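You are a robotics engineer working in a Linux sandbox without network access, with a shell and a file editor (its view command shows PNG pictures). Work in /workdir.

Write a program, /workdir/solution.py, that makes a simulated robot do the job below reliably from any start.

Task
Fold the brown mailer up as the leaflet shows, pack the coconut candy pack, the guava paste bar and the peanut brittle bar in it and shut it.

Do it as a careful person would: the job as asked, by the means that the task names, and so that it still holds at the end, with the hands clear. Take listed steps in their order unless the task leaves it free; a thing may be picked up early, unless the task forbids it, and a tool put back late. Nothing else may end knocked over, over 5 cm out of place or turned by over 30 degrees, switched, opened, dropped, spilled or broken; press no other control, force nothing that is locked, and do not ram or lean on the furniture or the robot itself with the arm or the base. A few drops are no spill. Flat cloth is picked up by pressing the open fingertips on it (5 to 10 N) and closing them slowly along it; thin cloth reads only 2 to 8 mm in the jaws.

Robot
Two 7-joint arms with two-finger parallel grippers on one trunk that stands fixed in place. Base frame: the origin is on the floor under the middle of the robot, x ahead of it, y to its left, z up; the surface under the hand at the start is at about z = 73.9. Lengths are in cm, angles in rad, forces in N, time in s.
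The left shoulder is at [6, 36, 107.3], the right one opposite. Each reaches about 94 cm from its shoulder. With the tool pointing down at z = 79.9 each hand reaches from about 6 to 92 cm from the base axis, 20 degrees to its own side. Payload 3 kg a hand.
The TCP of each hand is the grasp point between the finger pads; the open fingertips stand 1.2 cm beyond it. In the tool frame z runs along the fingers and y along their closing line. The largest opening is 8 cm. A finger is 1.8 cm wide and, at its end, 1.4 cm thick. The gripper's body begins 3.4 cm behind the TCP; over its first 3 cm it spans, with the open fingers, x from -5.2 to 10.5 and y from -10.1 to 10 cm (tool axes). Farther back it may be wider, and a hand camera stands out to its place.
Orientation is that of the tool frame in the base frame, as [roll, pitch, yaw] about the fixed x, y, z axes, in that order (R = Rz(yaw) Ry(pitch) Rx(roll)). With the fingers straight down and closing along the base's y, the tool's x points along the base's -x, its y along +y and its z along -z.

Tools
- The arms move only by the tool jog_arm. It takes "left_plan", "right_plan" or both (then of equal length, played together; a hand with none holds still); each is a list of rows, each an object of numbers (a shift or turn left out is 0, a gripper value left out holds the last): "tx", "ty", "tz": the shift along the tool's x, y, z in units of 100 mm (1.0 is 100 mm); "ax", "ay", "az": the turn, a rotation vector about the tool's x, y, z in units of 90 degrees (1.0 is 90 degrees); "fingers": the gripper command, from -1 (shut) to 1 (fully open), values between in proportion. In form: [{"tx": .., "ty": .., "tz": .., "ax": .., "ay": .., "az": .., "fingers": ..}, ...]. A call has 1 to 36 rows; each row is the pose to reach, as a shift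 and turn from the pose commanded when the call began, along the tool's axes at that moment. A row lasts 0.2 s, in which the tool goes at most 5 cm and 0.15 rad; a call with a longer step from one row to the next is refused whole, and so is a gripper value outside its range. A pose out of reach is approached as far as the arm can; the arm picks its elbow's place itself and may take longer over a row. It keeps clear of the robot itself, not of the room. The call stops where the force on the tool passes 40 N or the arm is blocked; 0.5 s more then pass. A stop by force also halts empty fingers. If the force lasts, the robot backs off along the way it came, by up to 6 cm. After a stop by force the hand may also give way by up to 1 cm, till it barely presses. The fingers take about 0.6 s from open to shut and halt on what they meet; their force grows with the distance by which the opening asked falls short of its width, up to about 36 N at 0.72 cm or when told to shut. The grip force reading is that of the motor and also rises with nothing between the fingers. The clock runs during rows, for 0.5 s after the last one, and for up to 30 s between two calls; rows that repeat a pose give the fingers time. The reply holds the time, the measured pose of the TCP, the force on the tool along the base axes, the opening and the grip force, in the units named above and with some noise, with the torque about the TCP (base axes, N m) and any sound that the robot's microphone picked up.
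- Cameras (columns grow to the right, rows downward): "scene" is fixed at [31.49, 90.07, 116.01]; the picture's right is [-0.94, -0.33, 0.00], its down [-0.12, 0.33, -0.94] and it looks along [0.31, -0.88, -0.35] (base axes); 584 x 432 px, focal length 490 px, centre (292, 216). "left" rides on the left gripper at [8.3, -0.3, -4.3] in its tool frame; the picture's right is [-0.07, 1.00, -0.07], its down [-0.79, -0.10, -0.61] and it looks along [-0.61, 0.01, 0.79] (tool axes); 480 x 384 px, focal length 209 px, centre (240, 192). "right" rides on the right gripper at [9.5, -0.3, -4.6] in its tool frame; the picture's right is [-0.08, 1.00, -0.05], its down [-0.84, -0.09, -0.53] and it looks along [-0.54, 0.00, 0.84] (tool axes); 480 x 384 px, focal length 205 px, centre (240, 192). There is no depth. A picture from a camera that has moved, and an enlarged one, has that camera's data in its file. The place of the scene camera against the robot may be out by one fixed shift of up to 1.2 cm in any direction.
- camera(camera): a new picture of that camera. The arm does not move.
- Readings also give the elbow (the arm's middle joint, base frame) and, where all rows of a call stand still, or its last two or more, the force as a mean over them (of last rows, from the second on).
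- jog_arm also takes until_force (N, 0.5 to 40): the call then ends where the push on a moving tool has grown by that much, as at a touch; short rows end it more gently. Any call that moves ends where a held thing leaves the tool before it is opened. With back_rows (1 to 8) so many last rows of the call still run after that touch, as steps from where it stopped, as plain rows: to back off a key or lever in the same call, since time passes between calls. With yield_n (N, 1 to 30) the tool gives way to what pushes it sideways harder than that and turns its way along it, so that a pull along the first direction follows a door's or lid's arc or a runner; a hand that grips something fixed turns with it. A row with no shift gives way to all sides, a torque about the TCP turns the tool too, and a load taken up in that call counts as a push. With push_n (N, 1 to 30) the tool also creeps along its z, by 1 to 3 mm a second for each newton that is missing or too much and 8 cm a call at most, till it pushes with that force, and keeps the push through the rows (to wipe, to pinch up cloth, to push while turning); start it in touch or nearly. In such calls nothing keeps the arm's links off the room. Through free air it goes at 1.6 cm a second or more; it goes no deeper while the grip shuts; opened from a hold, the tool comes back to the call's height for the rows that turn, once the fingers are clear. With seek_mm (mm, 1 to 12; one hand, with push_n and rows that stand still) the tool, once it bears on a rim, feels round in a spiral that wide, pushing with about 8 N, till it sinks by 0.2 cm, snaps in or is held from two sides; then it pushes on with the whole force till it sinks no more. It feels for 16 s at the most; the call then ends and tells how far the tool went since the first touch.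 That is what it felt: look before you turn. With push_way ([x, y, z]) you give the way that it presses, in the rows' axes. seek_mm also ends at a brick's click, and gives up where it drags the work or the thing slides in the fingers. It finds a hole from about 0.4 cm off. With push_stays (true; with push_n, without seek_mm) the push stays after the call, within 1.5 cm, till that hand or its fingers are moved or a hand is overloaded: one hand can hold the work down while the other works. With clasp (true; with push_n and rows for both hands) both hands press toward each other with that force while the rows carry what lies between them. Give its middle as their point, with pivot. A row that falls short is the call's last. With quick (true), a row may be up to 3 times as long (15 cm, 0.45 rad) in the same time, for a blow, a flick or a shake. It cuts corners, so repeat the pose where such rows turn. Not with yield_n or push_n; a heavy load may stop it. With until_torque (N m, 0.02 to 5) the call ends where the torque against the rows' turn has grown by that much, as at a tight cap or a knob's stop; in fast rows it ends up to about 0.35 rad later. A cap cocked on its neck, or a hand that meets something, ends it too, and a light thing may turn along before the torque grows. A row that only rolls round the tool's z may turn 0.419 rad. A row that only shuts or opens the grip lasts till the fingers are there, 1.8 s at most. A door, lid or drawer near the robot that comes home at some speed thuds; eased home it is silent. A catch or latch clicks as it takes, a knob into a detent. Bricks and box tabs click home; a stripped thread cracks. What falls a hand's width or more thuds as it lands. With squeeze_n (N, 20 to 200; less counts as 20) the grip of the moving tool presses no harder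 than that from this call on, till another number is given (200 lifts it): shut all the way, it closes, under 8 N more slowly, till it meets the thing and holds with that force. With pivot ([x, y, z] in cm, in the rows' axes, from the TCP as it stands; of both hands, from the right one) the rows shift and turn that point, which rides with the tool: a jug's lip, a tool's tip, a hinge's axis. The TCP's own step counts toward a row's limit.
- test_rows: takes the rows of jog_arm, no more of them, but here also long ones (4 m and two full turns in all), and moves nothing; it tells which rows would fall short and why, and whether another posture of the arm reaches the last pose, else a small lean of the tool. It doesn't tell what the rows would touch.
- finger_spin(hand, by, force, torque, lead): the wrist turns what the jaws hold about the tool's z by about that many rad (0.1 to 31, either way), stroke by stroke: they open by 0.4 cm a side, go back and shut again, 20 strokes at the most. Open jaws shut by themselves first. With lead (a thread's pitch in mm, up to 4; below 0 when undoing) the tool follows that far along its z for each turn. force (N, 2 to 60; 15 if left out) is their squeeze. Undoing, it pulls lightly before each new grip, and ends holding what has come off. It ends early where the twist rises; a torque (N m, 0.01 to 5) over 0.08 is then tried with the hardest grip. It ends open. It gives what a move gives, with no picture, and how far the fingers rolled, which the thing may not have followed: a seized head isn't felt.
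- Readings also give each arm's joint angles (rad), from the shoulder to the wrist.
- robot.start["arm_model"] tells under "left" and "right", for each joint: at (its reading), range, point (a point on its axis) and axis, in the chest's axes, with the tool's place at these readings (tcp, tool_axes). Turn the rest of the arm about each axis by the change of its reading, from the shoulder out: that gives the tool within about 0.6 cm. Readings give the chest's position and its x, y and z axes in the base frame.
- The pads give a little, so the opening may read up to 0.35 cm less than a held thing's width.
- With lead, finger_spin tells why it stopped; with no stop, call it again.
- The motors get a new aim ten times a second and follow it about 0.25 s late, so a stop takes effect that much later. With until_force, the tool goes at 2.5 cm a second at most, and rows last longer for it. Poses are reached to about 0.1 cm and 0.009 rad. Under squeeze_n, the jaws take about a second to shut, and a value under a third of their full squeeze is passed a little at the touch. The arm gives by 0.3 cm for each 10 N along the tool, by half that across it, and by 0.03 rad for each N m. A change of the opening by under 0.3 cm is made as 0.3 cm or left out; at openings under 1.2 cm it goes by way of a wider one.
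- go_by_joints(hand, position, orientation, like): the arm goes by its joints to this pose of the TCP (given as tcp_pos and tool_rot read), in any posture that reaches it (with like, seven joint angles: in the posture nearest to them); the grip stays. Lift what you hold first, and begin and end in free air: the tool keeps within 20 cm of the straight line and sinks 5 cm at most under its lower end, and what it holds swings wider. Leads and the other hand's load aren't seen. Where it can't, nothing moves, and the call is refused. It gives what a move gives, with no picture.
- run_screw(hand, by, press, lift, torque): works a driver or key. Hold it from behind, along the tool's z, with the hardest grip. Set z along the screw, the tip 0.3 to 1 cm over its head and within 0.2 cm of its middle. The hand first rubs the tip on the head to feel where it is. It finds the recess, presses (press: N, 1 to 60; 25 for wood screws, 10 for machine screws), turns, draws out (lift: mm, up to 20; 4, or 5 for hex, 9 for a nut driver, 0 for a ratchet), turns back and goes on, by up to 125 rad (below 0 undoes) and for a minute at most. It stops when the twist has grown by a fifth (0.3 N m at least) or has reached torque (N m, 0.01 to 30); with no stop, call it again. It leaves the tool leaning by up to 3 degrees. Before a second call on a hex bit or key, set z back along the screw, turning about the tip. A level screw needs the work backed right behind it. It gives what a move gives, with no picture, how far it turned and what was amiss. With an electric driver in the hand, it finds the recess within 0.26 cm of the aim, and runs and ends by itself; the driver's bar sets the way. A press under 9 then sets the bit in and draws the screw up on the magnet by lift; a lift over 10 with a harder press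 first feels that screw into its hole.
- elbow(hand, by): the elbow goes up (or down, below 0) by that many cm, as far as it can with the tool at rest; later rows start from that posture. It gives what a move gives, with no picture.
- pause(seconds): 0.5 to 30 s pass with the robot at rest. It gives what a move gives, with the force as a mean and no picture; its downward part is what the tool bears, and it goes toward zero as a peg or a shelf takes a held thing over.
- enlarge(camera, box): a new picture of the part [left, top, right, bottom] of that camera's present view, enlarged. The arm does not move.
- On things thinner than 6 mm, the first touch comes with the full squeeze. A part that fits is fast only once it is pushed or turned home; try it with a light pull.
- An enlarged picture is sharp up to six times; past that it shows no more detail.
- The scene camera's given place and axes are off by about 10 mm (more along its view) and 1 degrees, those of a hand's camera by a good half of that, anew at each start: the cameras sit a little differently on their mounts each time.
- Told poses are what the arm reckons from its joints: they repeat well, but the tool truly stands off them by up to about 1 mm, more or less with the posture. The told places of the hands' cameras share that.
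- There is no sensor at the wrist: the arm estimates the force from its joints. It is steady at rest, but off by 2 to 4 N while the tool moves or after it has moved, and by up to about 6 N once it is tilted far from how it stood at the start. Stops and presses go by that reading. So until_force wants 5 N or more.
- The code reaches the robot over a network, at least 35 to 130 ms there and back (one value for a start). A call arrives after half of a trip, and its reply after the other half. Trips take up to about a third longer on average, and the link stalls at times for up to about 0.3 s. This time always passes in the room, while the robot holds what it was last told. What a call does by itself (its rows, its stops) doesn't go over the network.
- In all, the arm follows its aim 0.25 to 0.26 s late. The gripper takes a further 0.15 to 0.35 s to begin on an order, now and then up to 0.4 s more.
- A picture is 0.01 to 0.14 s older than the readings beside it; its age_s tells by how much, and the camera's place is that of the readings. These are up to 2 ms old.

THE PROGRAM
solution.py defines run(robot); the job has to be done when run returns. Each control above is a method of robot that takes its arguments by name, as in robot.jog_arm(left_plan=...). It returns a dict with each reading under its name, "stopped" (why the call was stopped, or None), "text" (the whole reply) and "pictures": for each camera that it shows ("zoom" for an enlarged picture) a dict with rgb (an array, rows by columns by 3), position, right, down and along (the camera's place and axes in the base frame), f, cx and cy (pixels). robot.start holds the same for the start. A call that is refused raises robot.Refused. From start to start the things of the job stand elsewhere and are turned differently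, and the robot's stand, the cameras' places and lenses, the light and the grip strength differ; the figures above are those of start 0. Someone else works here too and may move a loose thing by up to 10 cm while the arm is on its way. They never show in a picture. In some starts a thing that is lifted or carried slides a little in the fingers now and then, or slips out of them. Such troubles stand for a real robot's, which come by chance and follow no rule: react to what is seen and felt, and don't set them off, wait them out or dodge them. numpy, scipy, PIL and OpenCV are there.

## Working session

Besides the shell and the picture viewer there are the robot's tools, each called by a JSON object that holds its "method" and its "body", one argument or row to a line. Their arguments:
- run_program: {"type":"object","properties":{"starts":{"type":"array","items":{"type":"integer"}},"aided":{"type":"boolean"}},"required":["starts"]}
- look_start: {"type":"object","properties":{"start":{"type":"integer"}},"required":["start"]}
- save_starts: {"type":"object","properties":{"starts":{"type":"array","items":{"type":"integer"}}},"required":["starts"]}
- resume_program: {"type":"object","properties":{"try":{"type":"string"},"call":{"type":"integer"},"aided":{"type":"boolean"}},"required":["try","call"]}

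Start 0 reads:
t: 0.0
left_tcp_pos: [48.1, 6.27, 97.66]
left_tool_rot: [3.141, 0.0, -3.14]
left_ft_force: [0.0, 0.0, 0.0]
left_torque: [0.0, 0.0, 0.0]
left_width: 7.99
left_grip_force: 0.1
left_joint angles: [0.529, 0.028, 0.087, 2.297, -0.003, 0.817, 0.618]
left_elbow: [13.48, 30.8, 138.7]
right_tcp_pos: [47.75, -31.85, 105.64]
right_tool_rot: [-3.14, 0.0, 3.142]
right_ft_force: [0.0, 0.0, 0.0]
right_torque: [0.0, 0.0, 0.0]
right_width: 7.99
right_grip_force: 0.0
right_joint angles: [0.012, -0.372, 0.084, 2.501, 0.035, 1.012, 0.07]
right_elbow: [2.2, -35.41, 139.71]
chest position: [-0.02, 0.01, 107.31]
chest axes: [[1.0, 0.0003, 0.0], [-0.0003, 1.0, 0.0], [0.0, 0.0, 1.0]]
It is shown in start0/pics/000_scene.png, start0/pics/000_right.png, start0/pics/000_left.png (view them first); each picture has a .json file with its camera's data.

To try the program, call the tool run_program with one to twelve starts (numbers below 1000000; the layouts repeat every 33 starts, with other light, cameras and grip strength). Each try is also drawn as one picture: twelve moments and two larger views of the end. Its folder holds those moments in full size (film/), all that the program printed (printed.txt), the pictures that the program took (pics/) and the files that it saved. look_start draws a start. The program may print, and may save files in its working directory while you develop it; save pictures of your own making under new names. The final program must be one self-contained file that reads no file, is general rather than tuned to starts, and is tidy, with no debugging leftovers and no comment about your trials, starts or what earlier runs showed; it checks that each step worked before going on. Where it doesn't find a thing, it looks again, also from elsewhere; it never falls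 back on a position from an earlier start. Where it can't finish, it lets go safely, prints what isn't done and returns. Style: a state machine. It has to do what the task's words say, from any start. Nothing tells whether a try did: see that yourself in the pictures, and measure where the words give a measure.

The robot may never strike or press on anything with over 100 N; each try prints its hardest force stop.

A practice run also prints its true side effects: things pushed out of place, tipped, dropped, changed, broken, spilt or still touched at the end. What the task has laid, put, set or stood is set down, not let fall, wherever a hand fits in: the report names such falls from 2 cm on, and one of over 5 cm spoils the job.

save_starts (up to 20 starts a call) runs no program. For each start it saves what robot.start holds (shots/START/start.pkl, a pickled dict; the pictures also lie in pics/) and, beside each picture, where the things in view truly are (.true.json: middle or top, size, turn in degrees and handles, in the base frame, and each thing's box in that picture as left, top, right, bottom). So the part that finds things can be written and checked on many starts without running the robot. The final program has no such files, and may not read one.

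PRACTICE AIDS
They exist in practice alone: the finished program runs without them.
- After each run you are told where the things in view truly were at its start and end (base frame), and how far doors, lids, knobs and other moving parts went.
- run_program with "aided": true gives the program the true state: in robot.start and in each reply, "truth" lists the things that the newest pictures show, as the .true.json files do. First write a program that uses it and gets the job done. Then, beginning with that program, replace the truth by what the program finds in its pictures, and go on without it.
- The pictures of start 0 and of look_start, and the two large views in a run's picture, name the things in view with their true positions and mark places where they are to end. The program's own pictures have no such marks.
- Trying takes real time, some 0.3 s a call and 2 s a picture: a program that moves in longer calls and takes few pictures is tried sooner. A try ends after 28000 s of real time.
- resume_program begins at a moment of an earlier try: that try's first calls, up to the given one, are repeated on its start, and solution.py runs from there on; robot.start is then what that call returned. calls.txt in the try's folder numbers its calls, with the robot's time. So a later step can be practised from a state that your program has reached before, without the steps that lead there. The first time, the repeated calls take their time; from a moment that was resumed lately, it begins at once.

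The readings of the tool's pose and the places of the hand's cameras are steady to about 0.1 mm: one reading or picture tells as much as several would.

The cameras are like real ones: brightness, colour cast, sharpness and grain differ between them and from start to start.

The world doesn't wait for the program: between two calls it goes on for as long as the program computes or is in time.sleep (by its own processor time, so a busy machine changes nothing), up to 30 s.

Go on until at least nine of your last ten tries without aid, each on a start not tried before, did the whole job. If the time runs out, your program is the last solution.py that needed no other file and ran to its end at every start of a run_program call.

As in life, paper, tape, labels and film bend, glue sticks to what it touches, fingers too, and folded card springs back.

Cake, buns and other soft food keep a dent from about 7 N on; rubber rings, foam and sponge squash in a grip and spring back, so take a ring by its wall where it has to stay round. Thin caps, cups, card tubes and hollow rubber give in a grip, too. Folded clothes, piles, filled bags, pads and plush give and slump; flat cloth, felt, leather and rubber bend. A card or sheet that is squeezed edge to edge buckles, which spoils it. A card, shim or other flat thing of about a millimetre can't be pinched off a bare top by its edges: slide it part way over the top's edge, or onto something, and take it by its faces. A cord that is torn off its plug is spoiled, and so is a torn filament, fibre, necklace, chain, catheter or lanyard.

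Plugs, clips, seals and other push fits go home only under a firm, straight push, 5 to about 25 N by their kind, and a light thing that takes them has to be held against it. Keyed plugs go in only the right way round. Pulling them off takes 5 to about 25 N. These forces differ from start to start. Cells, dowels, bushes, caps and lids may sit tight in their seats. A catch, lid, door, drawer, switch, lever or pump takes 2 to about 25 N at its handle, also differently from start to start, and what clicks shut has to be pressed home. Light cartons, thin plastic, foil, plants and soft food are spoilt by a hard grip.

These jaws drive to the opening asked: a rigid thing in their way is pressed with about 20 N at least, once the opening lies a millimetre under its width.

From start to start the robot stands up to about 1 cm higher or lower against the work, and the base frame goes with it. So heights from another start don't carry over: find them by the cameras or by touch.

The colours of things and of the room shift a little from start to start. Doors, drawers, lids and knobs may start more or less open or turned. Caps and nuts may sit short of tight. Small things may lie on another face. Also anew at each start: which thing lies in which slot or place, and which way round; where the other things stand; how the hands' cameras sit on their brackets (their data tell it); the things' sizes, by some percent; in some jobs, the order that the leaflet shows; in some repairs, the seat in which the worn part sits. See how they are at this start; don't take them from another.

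```bash
cd /workdir && ls -laR . | head -50 && cat start0/pics/*.json; nproc; free -g; python3 -c "import cv2, scipy, numpy; print(cv2.__version__, scipy.__version__, numpy.__version__)"
```

```text
.:
total 16
drwxr-xr-x  4 agent agent 4096 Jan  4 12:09 .
drwxr-xr-x 22 root  root  4096 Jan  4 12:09 ..
drwxr-xr-x  2 agent agent 4096 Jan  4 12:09 pics
drwxr-xr-x  3 agent agent 4096 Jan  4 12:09 start0

./pics:
total 8
drwxr-xr-x 2 agent agent 4096 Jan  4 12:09 .
drwxr-xr-x 4 agent agent 4096 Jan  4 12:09 ..

./start0:
total 12
drwxr-xr-x 3 agent agent 4096 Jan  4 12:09 .
drwxr-xr-x 4 agent agent 4096 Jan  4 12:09 ..
drwxr-xr-x 2 agent agent 4096 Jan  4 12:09 pics

./start0/pics:
total 932
drwxr-xr-x 2 agent agent   4096 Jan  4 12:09 .
drwxr-xr-x 3 agent agent   4096 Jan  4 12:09 ..
-rw-r--r-- 1 agent agent    195 Jan  1  1970 000_left.json
-rw-r--r-- 1 agent agent 265314 Jan  1  1970 000_left.png
-rw-r--r-- 1 agent agent    197 Jan  1  1970 000_right.json
-rw-r--r-- 1 agent agent 259663 Jan  1  1970 000_right.png
-rw-r--r-- 1 agent agent    194 Jan  1  1970 000_scene.json
-rw-r--r-- 1 agent agent 405462 Jan  1  1970 000_scene.png
{"position": [39.79, 6.11, 101.97], "right": [0.0663, 0.9953, 0.0716], "down": [0.7897, -0.0962, 0.6059], "along": [0.6099, 0.0164, -0.7924], "f": 209.2, "cx": 240.0, "cy": 192.0, "age_s": 0.089}{"position": [38.25, -32.15, 110.19], "right": [0.0775, 0.9956, 0.0524], "down": [0.8396, -0.0935, 0.5351], "along": [0.5376, 0.0026, -0.8431], "f": 205.3, "cx": 240.0, "cy": 192.0, "age_s": 0.096}{"position": [31.49, 90.07, 116.01], "right": [-0.944, -0.3299, 0.0], "down": [-0.1157, 0.331, -0.9365], "along": [0.309, -0.8841, -0.3506], "f": 489.8, "cx": 292.0, "cy": 216.0, "age_s": 0.105}2
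               total        used        free      shared  buff/cache   available
Mem:               3           0           3           0           0           3
Swap:              0           0           0
4.12.0 1.16.1 2.3.5
```

View /workdir/start0/pics/000_scene.png

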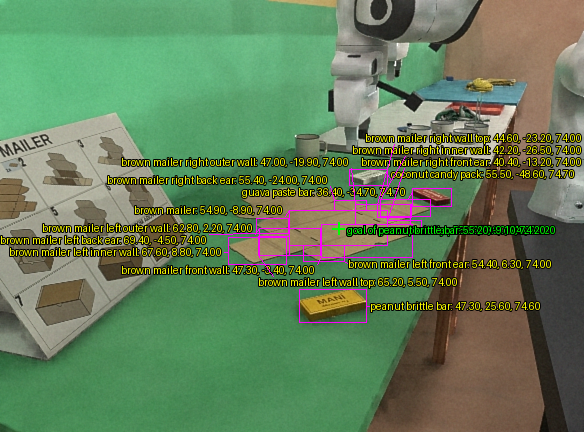

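View /workdir/start0/pics/000_right.png

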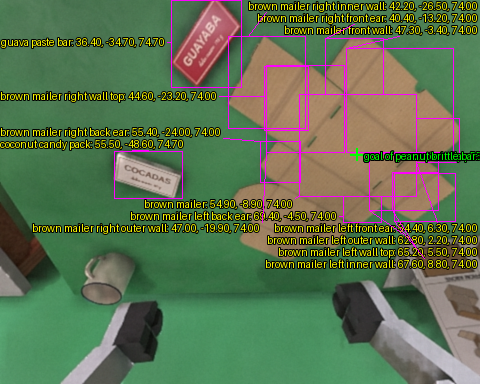

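View /workdir/start0/pics/000_left.png

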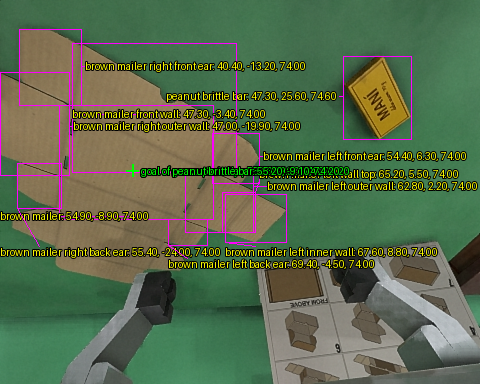

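{"method": "save_starts", "body": {
  "starts": [0,1,2,3,4,5,6,7,8,9,10,11,12,13,14,15,16,17,18,19]
}}

```text
shots/0: start.pkl, pics/000_scene.true.json, pics/000_right.true.json, pics/000_left.true.json
shots/1: start.pkl, pics/000_scene.true.json, pics/000_right.true.json, pics/000_left.true.json
shots/2: start.pkl, pics/000_scene.true.json, pics/000_right.true.json, pics/000_left.true.json
shots/3: start.pkl, pics/000_scene.true.json, pics/000_right.true.json, pics/000_left.true.json
shots/4: start.pkl, pics/000_scene.true.json, pics/000_right.true.json, pics/000_left.true.json
shots/5: start.pkl, pics/000_scene.true.json, pics/000_right.true.json, pics/000_left.true.json
shots/6: start.pkl, pics/000_scene.true.json, pics/000_right.true.json, pics/000_left.true.json
shots/7: start.pkl, pics/000_scene.true.json, pics/000_right.true.json, pics/000_left.true.json
shots/8: start.pkl, pics/000_scene.true.json, pics/000_right.true.json, pics/000_left.true.json
shots/9: start.pkl, pics/000_scene.true.json, pics/000_right.true.json, pics/000_left.true.json
shots/10: start.pkl, pics/000_scene.true.json, pics/000_right.true.json, pics/000_left.true.json
shots/11: start.pkl, pics/000_scene.true.json, pics/000_right.true.json, pics/000_left.true.json
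shots/12: start.pkl, pics/000_scene.true.json, pics/000_right.true.json, pics/000_left.true.json
shots/13: start.pkl, pics/000_scene.true.json, pics/000_right.true.json, pics/000_left.true.json
shots/14: start.pkl, pics/000_scene.true.json, pics/000_right.true.json, pics/000_left.true.json
shots/15: start.pkl, pics/000_scene.true.json, pics/000_right.true.json, pics/000_left.true.json
shots/16: start.pkl, pics/000_scene.true.json, pics/000_right.true.json, pics/000_left.true.json
shots/17: start.pkl, pics/000_scene.true.json, pics/000_right.true.json, pics/000_left.true.json
shots/18: start.pkl, pics/000_scene.true.json, pics/000_right.true.json, pics/000_left.true.json
shots/19: start.pkl, pics/000_scene.true.json, pics/000_right.true.json, pics/000_left.true.json
```

```bash
cd /workdir && ls -R shots/0 && cat shots/0/pics/000_right.true.json; python3 -c "
import pickle
d=pickle.load(open('shots/0/start.pkl','rb'))
for k,v in d.items():
    if k!='pictures': print(k, repr(v))
print({k:{kk:(vv if kk!='rgb' else vv.shape) for kk,vv in v.items()} for k,v in d['pictures'].items()})
"
```

```text
shots/0:
pics
start.pkl

shots/0/pics:
000_left.json
000_left.png
000_left.true.json
000_right.json
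000_right.png
000_right.true.json
000_scene.json
000_scene.png
000_scene.true.json
{"time_s": 0.0, "things": [{"name": "brown mailer", "centre": [54.9, -8.9, 74.0], "size": [19.6, 11.3, 0.3], "yaw": -126.0, "tilt": 0, "foot_top_z": [73.9, 74.2], "box": [299, 94, 416, 196]}, {"name": "coconut candy pack", "centre": [55.5, -48.6, 74.7], "corners": [[50.5, -52.2, 73.9], [55.3, -54.8, 73.9], [60.5, -45.1, 73.9], [55.7, -42.5, 73.9]], "top_z": 75.5, "box": [114, 151, 182, 198]}, {"name": "brown mailer inside", "top": [55.2, -9.1, 74.2], "size": [15.2, 8.6], "yaw": -126.0}, {"name": "guava paste bar", "centre": [36.4, -34.7, 74.7], "size": [9.7, 4.6, 1.6], "yaw": 133.0, "tilt": 0, "foot_top_z": [73.9, 75.5], "box": [171, 0, 241, 87]}, {"name": "peanut brittle bar", "centre": [47.3, 25.6, 74.6], "size": [9.9, 4.5, 1.5], "yaw": -139.0, "tilt": 0, "foot_top_z": [73.9, 75.4]}, {"name": "brown mailer left front ear", "centre": [54.4, 6.3, 74.0], "handles": [[55.8, 7.6, 74.0]], "moves": "turns", "axis": [0.81, -0.58, 0.0], "pivot": [52.7, 4.4, 74.0], "now": -0.0, "shut_open": [90.0, 0.0], "box": [416, 118, 459, 162]}, {"name": "brown mailer front wall", "centre": [47.3, -3.4, 74.0], "moves": "turns", "axis": [0.58, 0.81, 0.0], "pivot": [50.3, -5.6, 74.0], "now": 0.0, "shut_open": [90.0, 0.0], "box": [346, 48, 453, 152]}, {"name": "brown mailer left outer wall", "centre": [62.8, 2.2, 74.0], "moves": "turns", "axis": [0.81, -0.58, 0.0], "pivot": [60.6, -0.9, 74.0], "now": -0.0, "shut_open": [90.0, 0.0], "box": [369, 153, 438, 210]}, {"name": "brown mailer left wall top", "centre": [65.2, 5.5, 74.0], "moves": "turns", "axis": [0.81, -0.58, 0.0], "pivot": [65.0, 5.2, 74.0], "now": 0.0, "shut_open": [90.0, 0.0], "box": [392, 172, 438, 210]}, {"name": "brown mailer left inner wall", "centre":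 [67.6, 8.8, 74.0], "handles": [[69.3, 11.1, 74.0]], "moves": "turns", "axis": [0.81, -0.58, 0.0], "pivot": [65.4, 5.8, 74.0], "now": 0.0, "shut_open": [90.0, 0.0], "box": [394, 173, 455, 221]}, {"name": "brown mailer right front ear", "centre": [40.4, -13.2, 74.0], "handles": [[39.5, -15.0, 74.0]], "moves": "turns", "axis": [-0.81, 0.58, 0.0], "pivot": [41.7, -11.0, 74.0], "now": -0.0, "shut_open": [90.0, 0.0], "box": [325, 38, 383, 94]}, {"name": "brown mailer right inner wall", "centre": [42.2, -26.5, 74.0], "handles": [[40.5, -28.9, 74.0]], "moves": "turns", "axis": [-0.81, 0.58, 0.0], "pivot": [44.4, -23.5, 74.0], "now": 0.0, "shut_open": [90.0, 0.0], "box": [228, 36, 305, 128]}, {"name": "brown mailer right wall top", "centre": [44.6, -23.2, 74.0], "moves": "turns", "axis": [-0.81, 0.58, 0.0], "pivot": [44.8, -22.9, 74.0], "now": 0.0, "shut_open": [90.0, 0.0], "box": [264, 66, 308, 130]}, {"name": "brown mailer right back ear", "centre": [55.4, -24.0, 74.0], "handles": [[54.0, -25.4, 74.0]], "moves": "turns", "axis": [-0.81, 0.58, 0.0], "pivot": [57.0, -22.1, 74.0], "now": 0.0, "shut_open": [90.0, 0.0], "box": [260, 141, 300, 182]}, {"name": "brown mailer left back ear", "centre": [69.4, -4.5, 74.0], "handles": [[70.2, -2.7, 74.0]], "moves": "turns", "axis": [0.81, -0.58, 0.0], "pivot": [68.1, -6.7, 74.0], "now": 0.0, "shut_open": [90.0, 0.0], "box": [343, 196, 381, 222]}, {"name": "brown mailer right outer wall", "centre": [47.0, -19.9, 74.0], "moves": "turns", "axis": [-0.81, 0.58, 0.0], "pivot": [49.2, -16.8, 74.0], "now": -0.0, "shut_open": [90.0, 0.0], "box": [266, 65, 344, 152]}]}stopped None
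text 't: 0.0\nleft_tcp_pos: [48.1, 6.27, 97.66]\nleft_tool_rot: [3.141, 0.0, -3.14]\nleft_ft_force: [0.0, 0.0, 0.0]\nleft_torque: [0.0, 0.0, 0.0]\nleft_width: 7.99\nleft_grip_force: 0.1\nleft_joint angles: [0.529, 0.028, 0.087, 2.297, -0.003, 0.817, 0.618]\nleft_elbow: [13.48, 30.8, 138.7]\nright_tcp_pos: [47.75, -31.85, 105.64]\nright_tool_rot: [-3.14, 0.0, 3.142]\nright_ft_force: [0.0, 0.0, 0.0]\nright_torque: [0.0, 0.0, 0.0]\nright_width: 7.99\nright_grip_force: 0.0\nright_joint angles: [0.012, -0.372, 0.084, 2.501, 0.035, 1.012, 0.07]\nright_elbow: [2.2, -35.41, 139.71]\nchest position: [-0.02, 0.01, 107.31]\nchest axes: [[1.0, 0.0003, 0.0], [-0.0003, 1.0, 0.0], [0.0, 0.0, 1.0]]'
t 0.0
left_tcp_pos [48.1, 6.27, 97.66]
left_tool_rot [3.141, 0.0, -3.14]
left_ft_force [0.0, 0.0, 0.0]
left_torque [0.0, 0.0, 0.0]
left_width 7.99
left_grip_force 0.1
left_joint angles [0.529, 0.028, 0.087, 2.297, -0.003, 0.817, 0.618]
left_elbow [13.48, 30.8, 138.7]
right_tcp_pos [47.75, -31.85, 105.64]
right_tool_rot [-3.14, 0.0, 3.142]
right_ft_force [0.0, 0.0, 0.0]
right_torque [0.0, 0.0, 0.0]
right_width 7.99
right_grip_force 0.0
right_joint angles [0.012, -0.372, 0.084, 2.501, 0.035, 1.012, 0.07]
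right_elbow [2.2, -35.41, 139.71]
chest position [-0.02, 0.01, 107.31]
chest axes [[1.0, 0.0003, 0.0], [-0.0003, 1.0, 0.0], [0.0, 0.0, 1.0]]
arm_model {'left': {'at': [0.52796, 0.02862, 0.08709, 2.29703, -0.00349, 0.81647, 0.61872], 'range': [[-2.86234, 2.86234], [-1.72788, 1.72788], [-2.86234, 2.86234], [0.10472, 3.03687], [-2.86234, 2.86234], [-0.57596, 3.12414], [-3.64774, 2.07694]], 'point': [[6.0, 36.0, 0.0], [6.0, 36.0, 0.0], [6.78, 35.54, 31.59], [13.52, 30.78, 31.35], [40.95, 11.34, 11.05], [40.95, 11.34, 11.05], [48.12, 6.25, 0.35]], 'axis': [[0.0, 0.0, -1.0], [0.5038, 0.8638, 0.0], [-0.0248, 0.0144, -0.9996], [0.577, 0.8167, -0.0025], [-0.5939, 0.4217, 0.6852], [0.579, 0.8153, 0.0001], [0.0003, -0.0003, 1.0]], 'slides': [False, False, False, False, False, False, False], 'tcp': [48.12, 6.25, -9.65], 'tool_axes': [[-1.0, -0.0012, 0.0003], [-0.0012, 1.0, 0.0003], [-0.0003, 0.0003, -1.0]]}, 'right': {'at': [0.01134, -0.37245, 0.0836, 2.50123, 0.03473, 1.01247, 0.07051], 'range': [[-2.86234, 2.86234], [-1.72788, 1.72788], [-2.86234, 2.86234], [0.10472, 3.03687], [-2.86234, 2.86234], [-0.57596, 3.12414], [-3.64774, 2.07694]], 'point': [[6.0, -36.0, 0.0], [6.0, -36.0, 0.0], [-5.5, -36.13, 29.43], [2.15, -35.35, 32.43], [38.97, -32.47, 19.05], [38.97, -32.47, 19.05], [47.74, -31.86, 8.35]], 'axis': [[0.0, 0.0, 1.0], [-0.0114, 0.9999, 0.0], [-0.3638, -0.0041, 0.9315], [-0.0891, 0.9956, -0.0304], [0.8458, 0.0595, -0.5302], [-0.0708, 0.9975, -0.001], [-0.0005, -0.001, -1.0]], 'slides': [False, False, False, False, False, False, False], 'tcp': [47.74, -31.87, -1.65], 'tool_axes': [[-1.0, -0.0003, 0.0005], [-0.0003, 1.0, -0.001], [-0.0005, -0.001, -1.0]]}}
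{'scene': {'position': array([ 31.49,  90.07, 116.01]), 'right': array([-0.944 , -0.3299,  0.    ]), 'down': array([-0.1157,  0.331 , -0.9365]), 'along': array([ 0.309 , -0.8841, -0.3506]), 'f': 489.8, 'cx': 292.0, 'cy': 216.0, 'age_s': 0.105, 'rgb': (432, 584, 3)}, 'right': {'position': array([ 38.25, -32.15, 110.19]), 'right': array([0.0775, 0.9956, 0.0524]), 'down': array([ 0.8396, -0.0935,  0.5351]), 'along': array([ 0.5376,  0.0026, -0.8431]), 'f': 205.3, 'cx': 240.0, 'cy': 192.0, 'age_s': 0.096, 'rgb': (384, 480, 3)}, 'left': {'position': array([ 39.79,   6.11, 101.97]), 'right': array([0.0663, 0.9953, 0.0716]), 'down': array([ 0.7897, -0.0962,  0.6059]), 'along': array([ 0.6099,  0.0164, -0.7924]), 'f': 209.2, 'cx': 240.0, 'cy': 192.0, 'age_s': 0.089, 'rgb': (384, 480, 3)}}
```

{"method": "save_starts", "body": {
  "starts": [20,21,22,23,24,25,26,27,28,29,30,31,32]
}}

```text
shots/20: start.pkl, pics/000_scene.true.json, pics/000_right.true.json, pics/000_left.true.json
shots/21: start.pkl, pics/000_scene.true.json, pics/000_right.true.json, pics/000_left.true.json
shots/22: start.pkl, pics/000_scene.true.json, pics/000_right.true.json, pics/000_left.true.json
shots/23: start.pkl, pics/000_scene.true.json, pics/000_right.true.json, pics/000_left.true.json
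shots/24: start.pkl, pics/000_scene.true.json, pics/000_right.true.json, pics/000_left.true.json
shots/25: start.pkl, pics/000_scene.true.json, pics/000_right.true.json, pics/000_left.true.json
shots/26: start.pkl, pics/000_scene.true.json, pics/000_right.true.json, pics/000_left.true.json
shots/27: start.pkl, pics/000_scene.true.json, pics/000_right.true.json, pics/000_left.true.json
shots/28: start.pkl, pics/000_scene.true.json, pics/000_right.true.json, pics/000_left.true.json
shots/29: start.pkl, pics/000_scene.true.json, pics/000_right.true.json, pics/000_left.true.json
shots/30: start.pkl, pics/000_scene.true.json, pics/000_right.true.json, pics/000_left.true.json
shots/31: start.pkl, pics/000_scene.true.json, pics/000_right.true.json, pics/000_left.true.json
shots/32: start.pkl, pics/000_scene.true.json, pics/000_right.true.json, pics/000_left.true.json
```

```bash
cd /workdir && mkdir -p dev tmp && cat > dev/tru.py <<'E'
import json,pickle,glob
def truth(s):
    T={}
    for c in ('scene','right','left'):
        for t in json.load(open(f'/workdir/shots/{s}/pics/000_{c}.true.json'))['things']:
            T[t['name']]=t
    return T
def start(s): return pickle.load(open(f'/workdir/shots/{s}/start.pkl','rb'))
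if __name__=='__main__':
    names=set()
    for s in range(33):
        T=truth(s); d=start(s); names|=set(T)
        m=T['brown mailer']
        print(s,m['centre'],m['size'],m['yaw'],T['brown mailer front wall']['centre'][:2],'|',[(T[n]['centre'][:2],T[n].get('size')) if n in T else None for n in ('coconut candy pack','guava paste bar','peanut brittle bar')], d['left_tcp_pos'],d['right_tcp_pos'])
    print(names)
E
python3 dev/tru.py
python3 -c "
from PIL import Image
for k,(a,b) in enumerate([(0,12),(12,24),(24,33)]):
    im=Image.new('RGB',(584*3,432*4))
    for i,s in enumerate(range(a,b)):
        im.paste(Image.open(f'shots/{s}/pics/000_scene.png'),(584*(i%3),432*(i//3)))
    im.save(f'tmp/sc{k}.png')
"
```

```text
0 [54.9, -8.9, 74.0] [19.6, 11.3, 0.3] -126.0 [47.3, -3.4] | [([55.5, -48.6], None), ([36.4, -34.7], [9.7, 4.6, 1.6]), ([47.3, 25.6], [9.9, 4.5, 1.5])] [48.1, 6.27, 97.66] [47.75, -31.85, 105.64]Traceback (most recent call last):
  File "/workdir/dev/tru.py", line 14, in <module>
    print(s,m['centre'],m['size'],m['yaw'],T['brown mailer front wall']['centre'][:2],'|',[(T[n]['centre'][:2],T[n].get('size')) if n in T else None for n in ('coconut candy pack','guava paste bar','peanut brittle bar')], d['left_tcp_pos'],d['right_tcp_pos'])
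                                           ~^^^^^^^^^^^^^^^^^^^^^^^^^^^
KeyError: 'brown mailer front wall'
```

View /workdir/tmp/sc0.png

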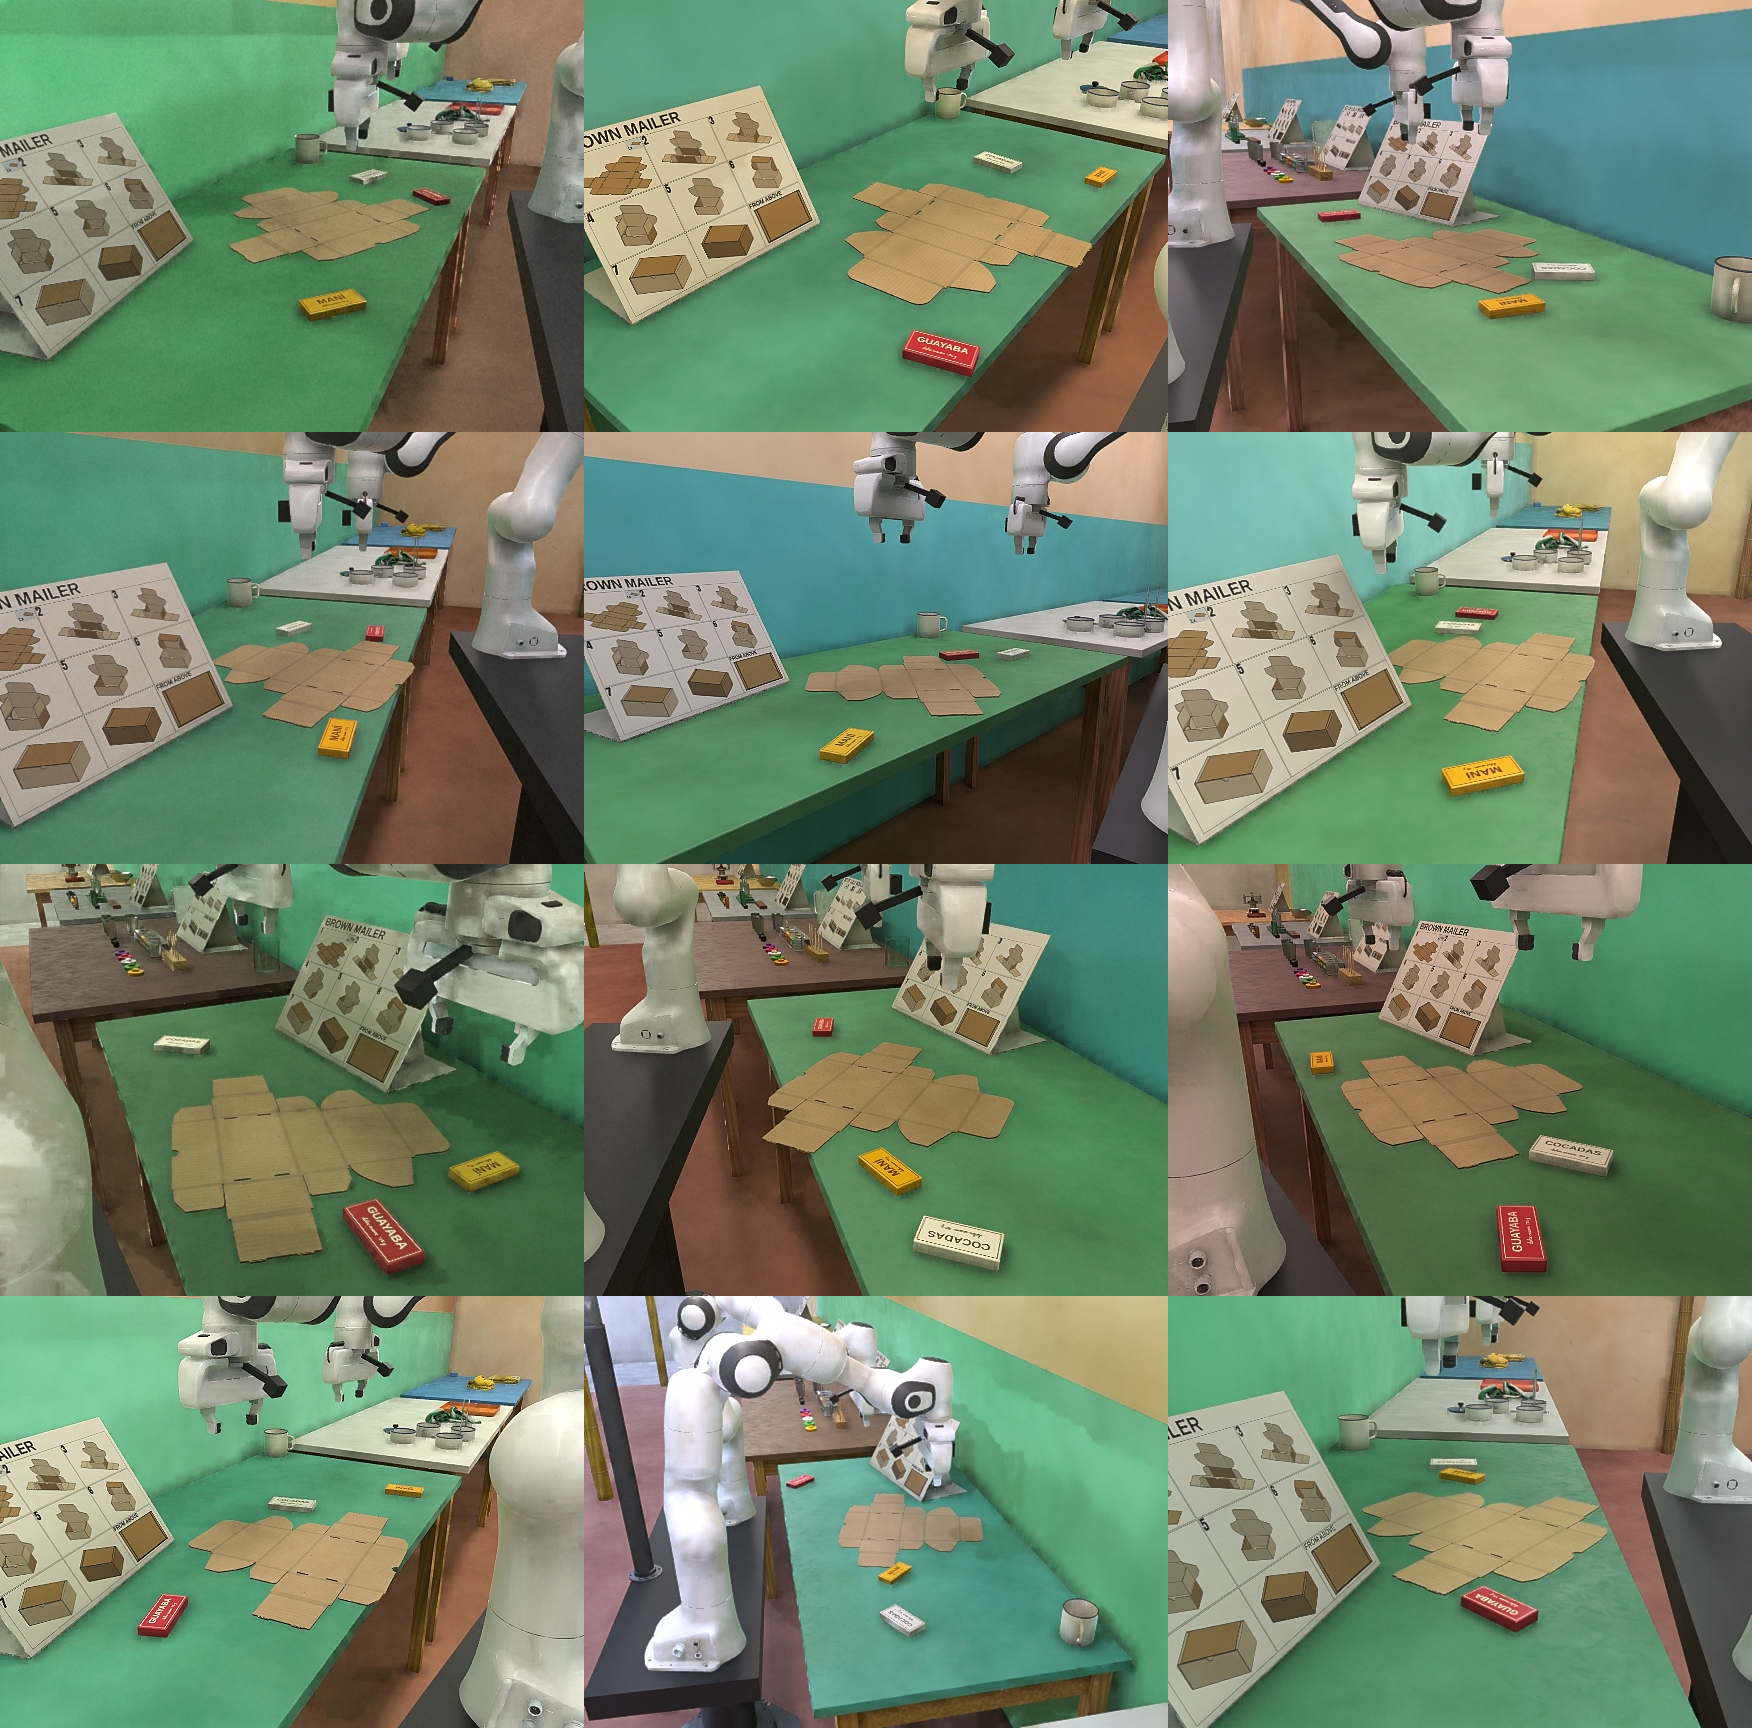

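```bash
cd /workdir && cat > dev/tru.py <<'E'
import json,pickle,glob
def truth(s):
    T={}
    for c in ('scene','right','left'):
        for t in json.load(open(f'/workdir/shots/{s}/pics/000_{c}.true.json'))['things']:
            T[t['name']]=t
    return T
def start(s): return pickle.load(open(f'/workdir/shots/{s}/start.pkl','rb'))
if __name__=='__main__':
    names=set()
    for s in range(33):
        T=truth(s); d=start(s); names|=set(T)
        m=T['brown mailer']
        print(s,m['centre'],m.get('size'),m.get('yaw'),len(T),'|',[(T[n]['centre'][:2]) if n in T else None for n in ('coconut candy pack','guava paste bar','peanut brittle bar')], d['left_tcp_pos'],d['right_tcp_pos'], d['pictures']['scene']['position'])
    print(names)
E
python3 dev/tru.py; python3 -c "
import sys; sys.path.insert(0,'dev')
from tru import *
for s in (1,6):
  for k,v in truth(s).items(): 
    v.pop('box',None); print(v)
"
```

```text
0 [54.9, -8.9, 74.0] [19.6, 11.3, 0.3] -126.0 16 | [[55.5, -48.6], [36.4, -34.7], [47.3, 25.6]] [48.1, 6.27, 97.66] [47.75, -31.85, 105.64] [ 31.49  90.07 116.01]
1 [59.9, -7.8, 73.9] [19.6, 11.3, 0.3] 5.0 16 | [[68.8, -39.0], [40.4, 30.0], [44.9, -47.0]] [58.33, 4.17, 104.61] [52.06, -35.34, 105.65] [  8.92  83.59 130.66]
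2 [53.7, 5.8, 74.1] [19.6, 11.3, 0.3] -59.0 16 | [[78.4, -11.3], [39.3, 49.9], [62.1, -26.4]] [54.84, 27.88, 98.23] [58.4, -16.11, 103.95] [  28.24 -114.76  111.35]
3 [46.7, -10.1, 74.8] [19.6, 11.3, 0.3] -113.0 16 | [[61.1, -42.6], [38.3, -40.3], [46.9, 19.0]] [53.42, 3.15, 104.5] [42.95, -34.18, 100.78] [ 46.55  93.22 116.92]
4 [61.4, -0.7, 73.7] [19.6, 11.3, 0.3] -52.0 16 | [[53.7, -35.9], [66.8, -26.2], [53.5, 43.2]] [60.98, 18.9, 107.42] [48.64, -25.36, 104.95] [  9.25  96.08 105.31]
5 [40.9, -10.7, 75.1] [19.6, 11.3, 0.3] -113.0 16 | [[55.7, -37.6], [51.2, -50.9], [48.5, 28.0]] [66.2, -0.82, 100.42] [46.96, -34.98, 105.84] [ 47.9   89.6  118.55]
6 [41.4, -2.8, 74.3] [19.6, 11.3, 0.3] -110.0 16 | [[46.5, 42.3], [44.9, -30.5], [66.4, -28.1]] [51.87, 14.32, 106.16] [52.2, -34.4, 101.4] [  7.55 -68.99 122.19]
7 [47.3, 8.3, 73.5] [19.6, 11.3, 0.3] -120.0 16 | [[57.8, -39.1], [40.6, 42.9], [50.7, -22.6]] [52.21, 23.44, 104.93] [56.28, -24.91, 105.62] [ 41.9  -90.44 121.03]
8 [47.9, -10.7, 74.4] [19.6, 11.3, 0.3] -99.0 16 | [[54.1, -42.0], [35.3, -52.3], [39.0, 17.7]] [48.21, 5.27, 101.6] [44.84, -44.56, 106.57] [ -0.   -90.2  115.22]
9 [47.3, 15.2, 73.6] [19.6, 11.3, 0.3] -77.0 16 | [[71.6, -2.4], [57.0, 50.7], [53.6, -30.6]] [58.26, 31.49, 102.74] [63.13, -14.55, 101.76] [ -0.53  91.62 119.39]
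10 [54.1, 15.5, 75.1] [19.6, 11.3, 0.3] -104.0 16 | [[50.1, -36.5], [29.1, 56.6], [52.4, -14.5]] [50.33, 28.08, 107.42] [61.63, -16.35, 105.1] [  28.87 -153.19  161.  ]
11 [43.4, 2.5, 74.2] [19.6, 11.3, 0.3] -116.0 16 | [[63.5, -41.3], [41.8, 30.6], [59.2, -31.0]] [52.07, 20.89, 105.87] [54.62, -37.6, 105.98] [ 34.55  99.75 113.2 ]
12 [54.2, -11.2, 73.8] [19.6, 11.3, 0.3] -11.0 16 | [[54.9, -31.4], [73.9, -26.6], [52.5, 40.6]] [67.05, 13.49, 98.11] [46.3, -29.32, 102.23] [  5.28 122.71 142.97]
13 [43.6, -31.7, 73.8] [19.6, 11.3, 0.3] -80.0 16 | [[30.4, -51.4], [63.1, -52.4], [51.4, 21.4]] [55.63, -1.89, 102.8] [40.4, -44.57, 107.65] [ 56.85  80.92 131.32]
14 [57.0, -20.9, 73.4] [19.6, 11.3, 0.3] -26.0 16 | [[46.6, -54.4], [30.6, 34.8], [58.1, -44.5]] [66.77, 2.26, 105.27] [49.44, -45.31, 102.7] [  45.69 -229.82  152.36]
15 [56.4, -8.3, 74.6] [19.6, 11.3, 0.3] -47.0 16 | [[47.4, -39.1], [62.7, -34.1], [34.4, 19.6]] [47.92, 7.71, 101.4] [42.82, -35.27, 98.44] [  6.13  81.61 125.21]
16 [39.9, -0.6, 73.4] [19.6, 11.3, 0.3] -60.0 16 | [[73.7, -25.8], [56.8, -39.5], [33.5, 26.7]] [53.19, 11.76, 104.24] [49.44, -32.36, 100.09] [  3.87  92.81 115.78]
17 [48.7, 5.5, 74.4] [19.6, 11.3, 0.3] -120.0 16 | [[52.6, 39.7], [43.0, -27.0], [65.1, -22.8]] [48.35, 17.26, 107.56] [63.72, -23.59, 97.99] [  12.15 -104.66  128.64]
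18 [52.1, -16.3, 74.6] [19.6, 11.3, 0.3] 5.0 16 | [[62.3, -42.6], [36.8, 29.2], [45.7, -46.9]] [40.72, 5.15, 107.87] [52.22, -43.32, 108.51] [   7.87 -123.81  136.39]
19 [67.3, 6.6, 74.6] [19.6, 11.3, 0.3] 120.0 16 | [[81.1, -29.5], [55.6, -38.1], [55.6, 33.8]] [56.51, 19.22, 99.47] [47.18, -23.99, 107.16] [  3.53 -72.27 106.42]
20 [35.0, -21.0, 73.3] [19.6, 11.3, 0.3] -123.0 16 | [[49.5, 17.2], [23.7, -63.7], [49.5, -49.2]] [48.22, -4.94, 104.29] [40.78, -47.54, 105.12] [ 24.84  80.93 125.5 ]
21 [57.3, 12.1, 74.5] [19.6, 11.3, 0.3] -74.0 16 | [[44.9, 46.4], [81.5, -10.7], [65.1, -21.1]] [55.6, 39.73, 107.14] [59.76, -13.4, 107.38] [ 46.38 -73.37 110.34]
22 [56.9, -7.6, 74.2] [19.6, 11.3, 0.3] -126.0 16 | [[62.1, -38.8], [58.9, 40.6], [42.4, -37.2]] [52.59, 10.39, 105.95] [50.24, -39.53, 98.77] [  1.99 110.26 129.9 ]
23 [36.3, -12.8, 73.3] [19.6, 11.3, 0.3] -91.0 16 | [[77.0, -32.7], [44.4, 29.1], [50.1, -53.5]] [47.87, 7.92, 103.16] [38.33, -41.41, 102.15] [  2.14 -88.78 114.43]
24 [41.0, -7.4, 74.5] [19.6, 11.3, 0.3] -121.0 16 | [[50.8, -41.2], [37.4, -53.1], [45.6, 23.7]] [64.22, 4.81, 105.42] [41.85, -35.7, 105.27] [ 33.73  87.48 110.68]
25 [56.3, 1.1, 74.9] [19.6, 11.3, 0.3] -118.0 16 | [[51.9, -31.3], [66.6, -25.6], [40.9, 38.9]] [52.83, 17.87, 108.17] [60.63, -31.43, 98.27] [ 19.9  -70.18 129.32]
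26 [54.3, -10.6, 74.5] [19.6, 11.3, 0.3] 126.0 16 | [[46.6, -52.5], [21.7, -60.8], [48.5, 18.6]] [48.51, -1.75, 98.68] [42.2, -53.33, 102.62] [ 22.66 100.92 143.67]
27 [54.0, 7.5, 73.2] [19.6, 11.3, 0.3] -94.0 16 | [[69.5, -26.6], [42.5, 33.2], [48.9, -25.9]] [54.82, 19.45, 98.52] [64.25, -23.27, 104.71] [  5.26 132.39 137.09]
28 [53.2, 4.5, 73.7] [19.6, 11.3, 0.3] -100.0 16 | [[62.8, -34.5], [35.3, 40.7], [65.9, -26.1]] [56.78, 18.63, 98.36] [46.72, -25.2, 101.86] [ 20.06 -77.3  115.21]
29 [54.1, -3.7, 75.0] [19.6, 11.3, 0.3] 22.0 16 | [[51.2, -33.4], [50.8, -43.3], [39.0, 43.9]] [65.9, 16.44, 105.12] [51.98, -30.82, 99.31] [ 26.07 101.4  115.7 ]
30 [43.8, 2.9, 75.0] [19.6, 11.3, 0.3] -113.0 16 | [[54.3, -29.4], [65.7, -31.5], [40.4, 38.6]] [52.12, 24.83, 102.46] [47.8, -21.34, 101.02] [ 65.75 -81.58 121.51]
31 [56.9, -9.8, 74.8] [19.6, 11.3, 0.3] -53.0 16 | [[54.2, 44.7], [48.8, -38.0], [73.3, -40.0]] [63.77, 21.26, 99.07] [44.88, -35.5, 104.55] [  5.55 -72.69 128.82]
32 [45.6, 12.3, 74.6] [19.6, 11.3, 0.3] -113.0 16 | [[60.2, 42.4], [48.4, -33.0], [64.4, -24.1]] [52.3, 28.27, 100.0] [66.3, -21.13, 100.6] [  6.93 141.7  117.62]
{'brown mailer tuck flap', 'brown mailer right inner wall', 'peanut brittle bar', 'brown mailer lid', 'brown mailer left front ear', 'leaflet', 'brown mailer front wall', 'brown mailer left wall top', 'brown mailer left back ear', 'brown mailer left lid wing', 'guava paste bar', 'brown mailer right lid wing', 'brown mailer left inner wall', 'brown mailer right outer wall', 'brown mailer inside', 'brown mailer right back ear', 'brown mailer back wall', 'coconut candy pack', 'brown mailer', 'brown mailer right wall top', 'brown mailer left outer wall', 'brown mailer right front ear'}
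{'name': 'brown mailer', 'centre': [59.9, -7.8, 73.9], 'size': [19.6, 11.3, 0.3], 'yaw': 5.0, 'tilt': 0, 'foot_top_z': [73.8, 74.1]}
{'name': 'coconut candy pack', 'centre': [68.8, -39.0, 74.6], 'corners': [[63.0, -41.2, 73.8], [74.2, -42.2, 73.8], [74.6, -36.7, 73.8], [63.5, -35.7, 73.8]], 'top_z': 75.4}
{'name': 'brown mailer inside', 'top': [59.9, -7.4, 74.1], 'size': [15.2, 8.6], 'yaw': 5.0}
{'name': 'guava paste bar', 'centre': [40.4, 30.0, 74.6], 'size': [10.3, 4.9, 1.7], 'yaw': -162.0, 'tilt': 0, 'foot_top_z': [73.8, 75.5]}
{'name': 'peanut brittle bar', 'centre': [44.9, -47.0, 74.6], 'size': [9.4, 4.3, 1.6], 'yaw': -93.0, 'tilt': 0, 'foot_top_z': [73.8, 75.4]}
{'name': 'brown mailer back wall', 'centre': [59.0, 1.6, 73.9], 'moves': 'turns', 'axis': [1.0, 0.09, 0.0], 'pivot': [59.4, -2.1, 73.9], 'now': -0.0, 'shut_open': [90.0, 0.0]}
{'name': 'brown mailer lid', 'centre': [58.2, 10.8, 73.9], 'moves': 'turns', 'axis': [1.0, 0.09, 0.0], 'pivot': [58.7, 5.3, 73.9], 'now': -0.0, 'shut_open': [90.0, 0.0]}
{'name': 'brown mailer left back ear', 'centre': [47.1, 0.4, 73.9], 'handles': [[45.2, -0.2, 73.9]], 'moves': 'turns', 'axis': [-0.09, 1.0, 0.0], 'pivot': [49.6, 0.8, 73.9], 'now': 0.0, 'shut_open': [90.0, 0.0]}
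{'name': 'brown mailer right back ear', 'centre': [71.0, 2.6, 73.9], 'handles': [[73.0, 2.3, 73.9]], 'moves': 'turns', 'axis': [0.09, -1.0, 0.0], 'pivot': [68.5, 2.5, 73.9], 'now': 0.0, 'shut_open': [90.0, 0.0]}
{'name': 'brown mailer left lid wing', 'centre': [46.8, 9.7, 73.9], 'handles': [[43.7, 10.4, 73.9]], 'moves': 'turns', 'axis': [-0.09, 1.0, 0.0], 'pivot': [49.6, 9.9, 73.9], 'now': 0.0, 'shut_open': [90.0, 0.0]}
{'name': 'brown mailer right lid wing', 'centre': [69.7, 11.8, 73.9], 'handles': [[72.6, 13.1, 73.9]], 'moves': 'turns', 'axis': [0.09, -1.0, 0.0], 'pivot': [66.9, 11.4, 73.9], 'now': 0.0, 'shut_open': [90.0, 0.0]}
{'name': 'brown mailer tuck flap', 'centre': [57.4, 19.6, 73.9], 'handles': [[57.2, 22.2, 73.9]], 'moves': 'turns', 'axis': [1.0, 0.09, 0.0], 'pivot': [57.7, 16.3, 73.9], 'now': -0.0, 'shut_open': [90.0, 0.0]}
{'name': 'brown mailer left outer wall', 'centre': [46.4, -9.0, 73.9], 'moves': 'turns', 'axis': [-0.09, 1.0, 0.0], 'pivot': [50.1, -8.7, 73.9], 'now': -0.0, 'shut_open': [90.0, 0.0]}
{'name': 'brown mailer right outer wall', 'centre': [73.4, -6.5, 73.9], 'moves': 'turns', 'axis': [0.09, -1.0, 0.0], 'pivot': [69.7, -6.9, 73.9], 'now': -0.0, 'shut_open': [90.0, 0.0]}
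{'name': 'brown mailer left front ear', 'centre': [48.8, -18.1, 73.9], 'handles': [[46.8, -17.9, 73.9]], 'moves': 'turns', 'axis': [-0.09, 1.0, 0.0], 'pivot': [51.3, -18.1, 73.9], 'now': -0.0, 'shut_open': [90.0, 0.0]}
{'name': 'brown mailer left wall top', 'centre': [42.3, -9.4, 73.9], 'moves': 'turns', 'axis': [-0.09, 1.0, 0.0], 'pivot': [42.6, -9.3, 73.9], 'now': 0.0, 'shut_open': [90.0, 0.0]}
{'name': 'brown mailer', 'centre': [41.4, -2.8, 74.3], 'size': [19.6, 11.3, 0.3], 'yaw': -110.0, 'tilt': 0, 'foot_top_z': [74.2, 74.5]}
{'name': 'coconut candy pack', 'centre': [46.5, 42.3, 75.0], 'corners': [[40.5, 44.4, 74.2], [48.5, 36.3, 74.2], [52.5, 40.2, 74.2], [44.5, 48.3, 74.2]], 'top_z': 75.9}
{'name': 'brown mailer inside', 'top': [41.8, -3.0, 74.5], 'size': [15.2, 8.6], 'yaw': -110.0}
{'name': 'guava paste bar', 'centre': [44.9, -30.5, 75.0], 'size': [11.2, 5.3, 1.7], 'yaw': -99.0, 'tilt': 0, 'foot_top_z': [74.2, 75.9]}
{'name': 'peanut brittle bar', 'centre': [66.4, -28.1, 75.0], 'size': [9.6, 4.4, 1.6], 'yaw': 175.0, 'tilt': 0, 'foot_top_z': [74.2, 75.8]}
{'name': 'brown mailer right lid wing', 'centre': [54.8, -20.0, 74.3], 'handles': [[54.8, -23.2, 74.3]], 'moves': 'turns', 'axis': [-0.94, 0.35, 0.0], 'pivot': [55.7, -17.4, 74.3], 'now': 0.0, 'shut_open': [90.0, 0.0]}
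{'name': 'brown mailer left wall top', 'centre': [47.5, 13.8, 74.3], 'moves': 'turns', 'axis': [0.94, -0.35, 0.0], 'pivot': [47.4, 13.4, 74.3], 'now': 0.0, 'shut_open': [90.0, 0.0]}
{'name': 'brown mailer left inner wall', 'centre': [48.9, 17.5, 74.3], 'handles': [[49.9, 20.3, 74.3]], 'moves': 'turns', 'axis': [0.94, -0.35, 0.0], 'pivot': [47.6, 14.1, 74.3], 'now': 0.0, 'shut_open': [90.0, 0.0]}
{'name': 'brown mailer right back ear', 'centre': [45.9, -17.3, 74.3], 'handles': [[44.9, -19.0, 74.3]], 'moves': 'turns', 'axis': [-0.94, 0.35, 0.0], 'pivot': [47.0, -15.0, 74.3], 'now': 0.0, 'shut_open': [90.0, 0.0]}
{'name': 'brown mailer left outer wall', 'centre': [46.1, 9.9, 74.3], 'moves': 'turns', 'axis': [0.94, -0.35, 0.0], 'pivot': [44.8, 6.4, 74.3], 'now': -0.0, 'shut_open': [90.0, 0.0]}
{'name': 'brown mailer left back ear', 'centre': [54.2, 5.2, 74.3], 'handles': [[54.5, 7.2, 74.3]], 'moves': 'turns', 'axis': [0.94, -0.35, 0.0], 'pivot': [53.6, 2.8, 74.3], 'now': 0.0, 'shut_open': [90.0, 0.0]}
{'name': 'brown mailer right inner wall', 'centre': [33.9, -23.2, 74.3], 'handles': [[32.9, -25.9, 74.3]], 'moves': 'turns', 'axis': [-0.94, 0.35, 0.0], 'pivot': [35.2, -19.7, 74.3], 'now': 0.0, 'shut_open': [90.0, 0.0]}
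{'name': 'brown mailer right wall top', 'centre': [35.3, -19.4, 74.3], 'moves': 'turns', 'axis': [-0.94, 0.35, 0.0], 'pivot': [35.4, -19.1, 74.3], 'now': 0.0, 'shut_open': [90.0, 0.0]}
{'name': 'brown mailer left front ear', 'centre': [36.9, 11.7, 74.3], 'handles': [[37.9, 13.3, 74.3]], 'moves': 'turns', 'axis': [0.94, -0.35, 0.0], 'pivot': [35.8, 9.4, 74.3], 'now': -0.0, 'shut_open': [90.0, 0.0]}
{'name': 'brown mailer left lid wing', 'centre': [62.8, 1.5, 74.3], 'handles': [[64.8, 4.0, 74.3]], 'moves': 'turns', 'axis': [0.94, -0.35, 0.0], 'pivot': [61.7, -1.1, 74.3], 'now': 0.0, 'shut_open': [90.0, 0.0]}
{'name': 'brown mailer right outer wall', 'centre': [36.7, -15.6, 74.3], 'moves': 'turns', 'axis': [-0.94, 0.35, 0.0], 'pivot': [38.0, -12.0, 74.3], 'now': -0.0, 'shut_open': [90.0, 0.0]}
```

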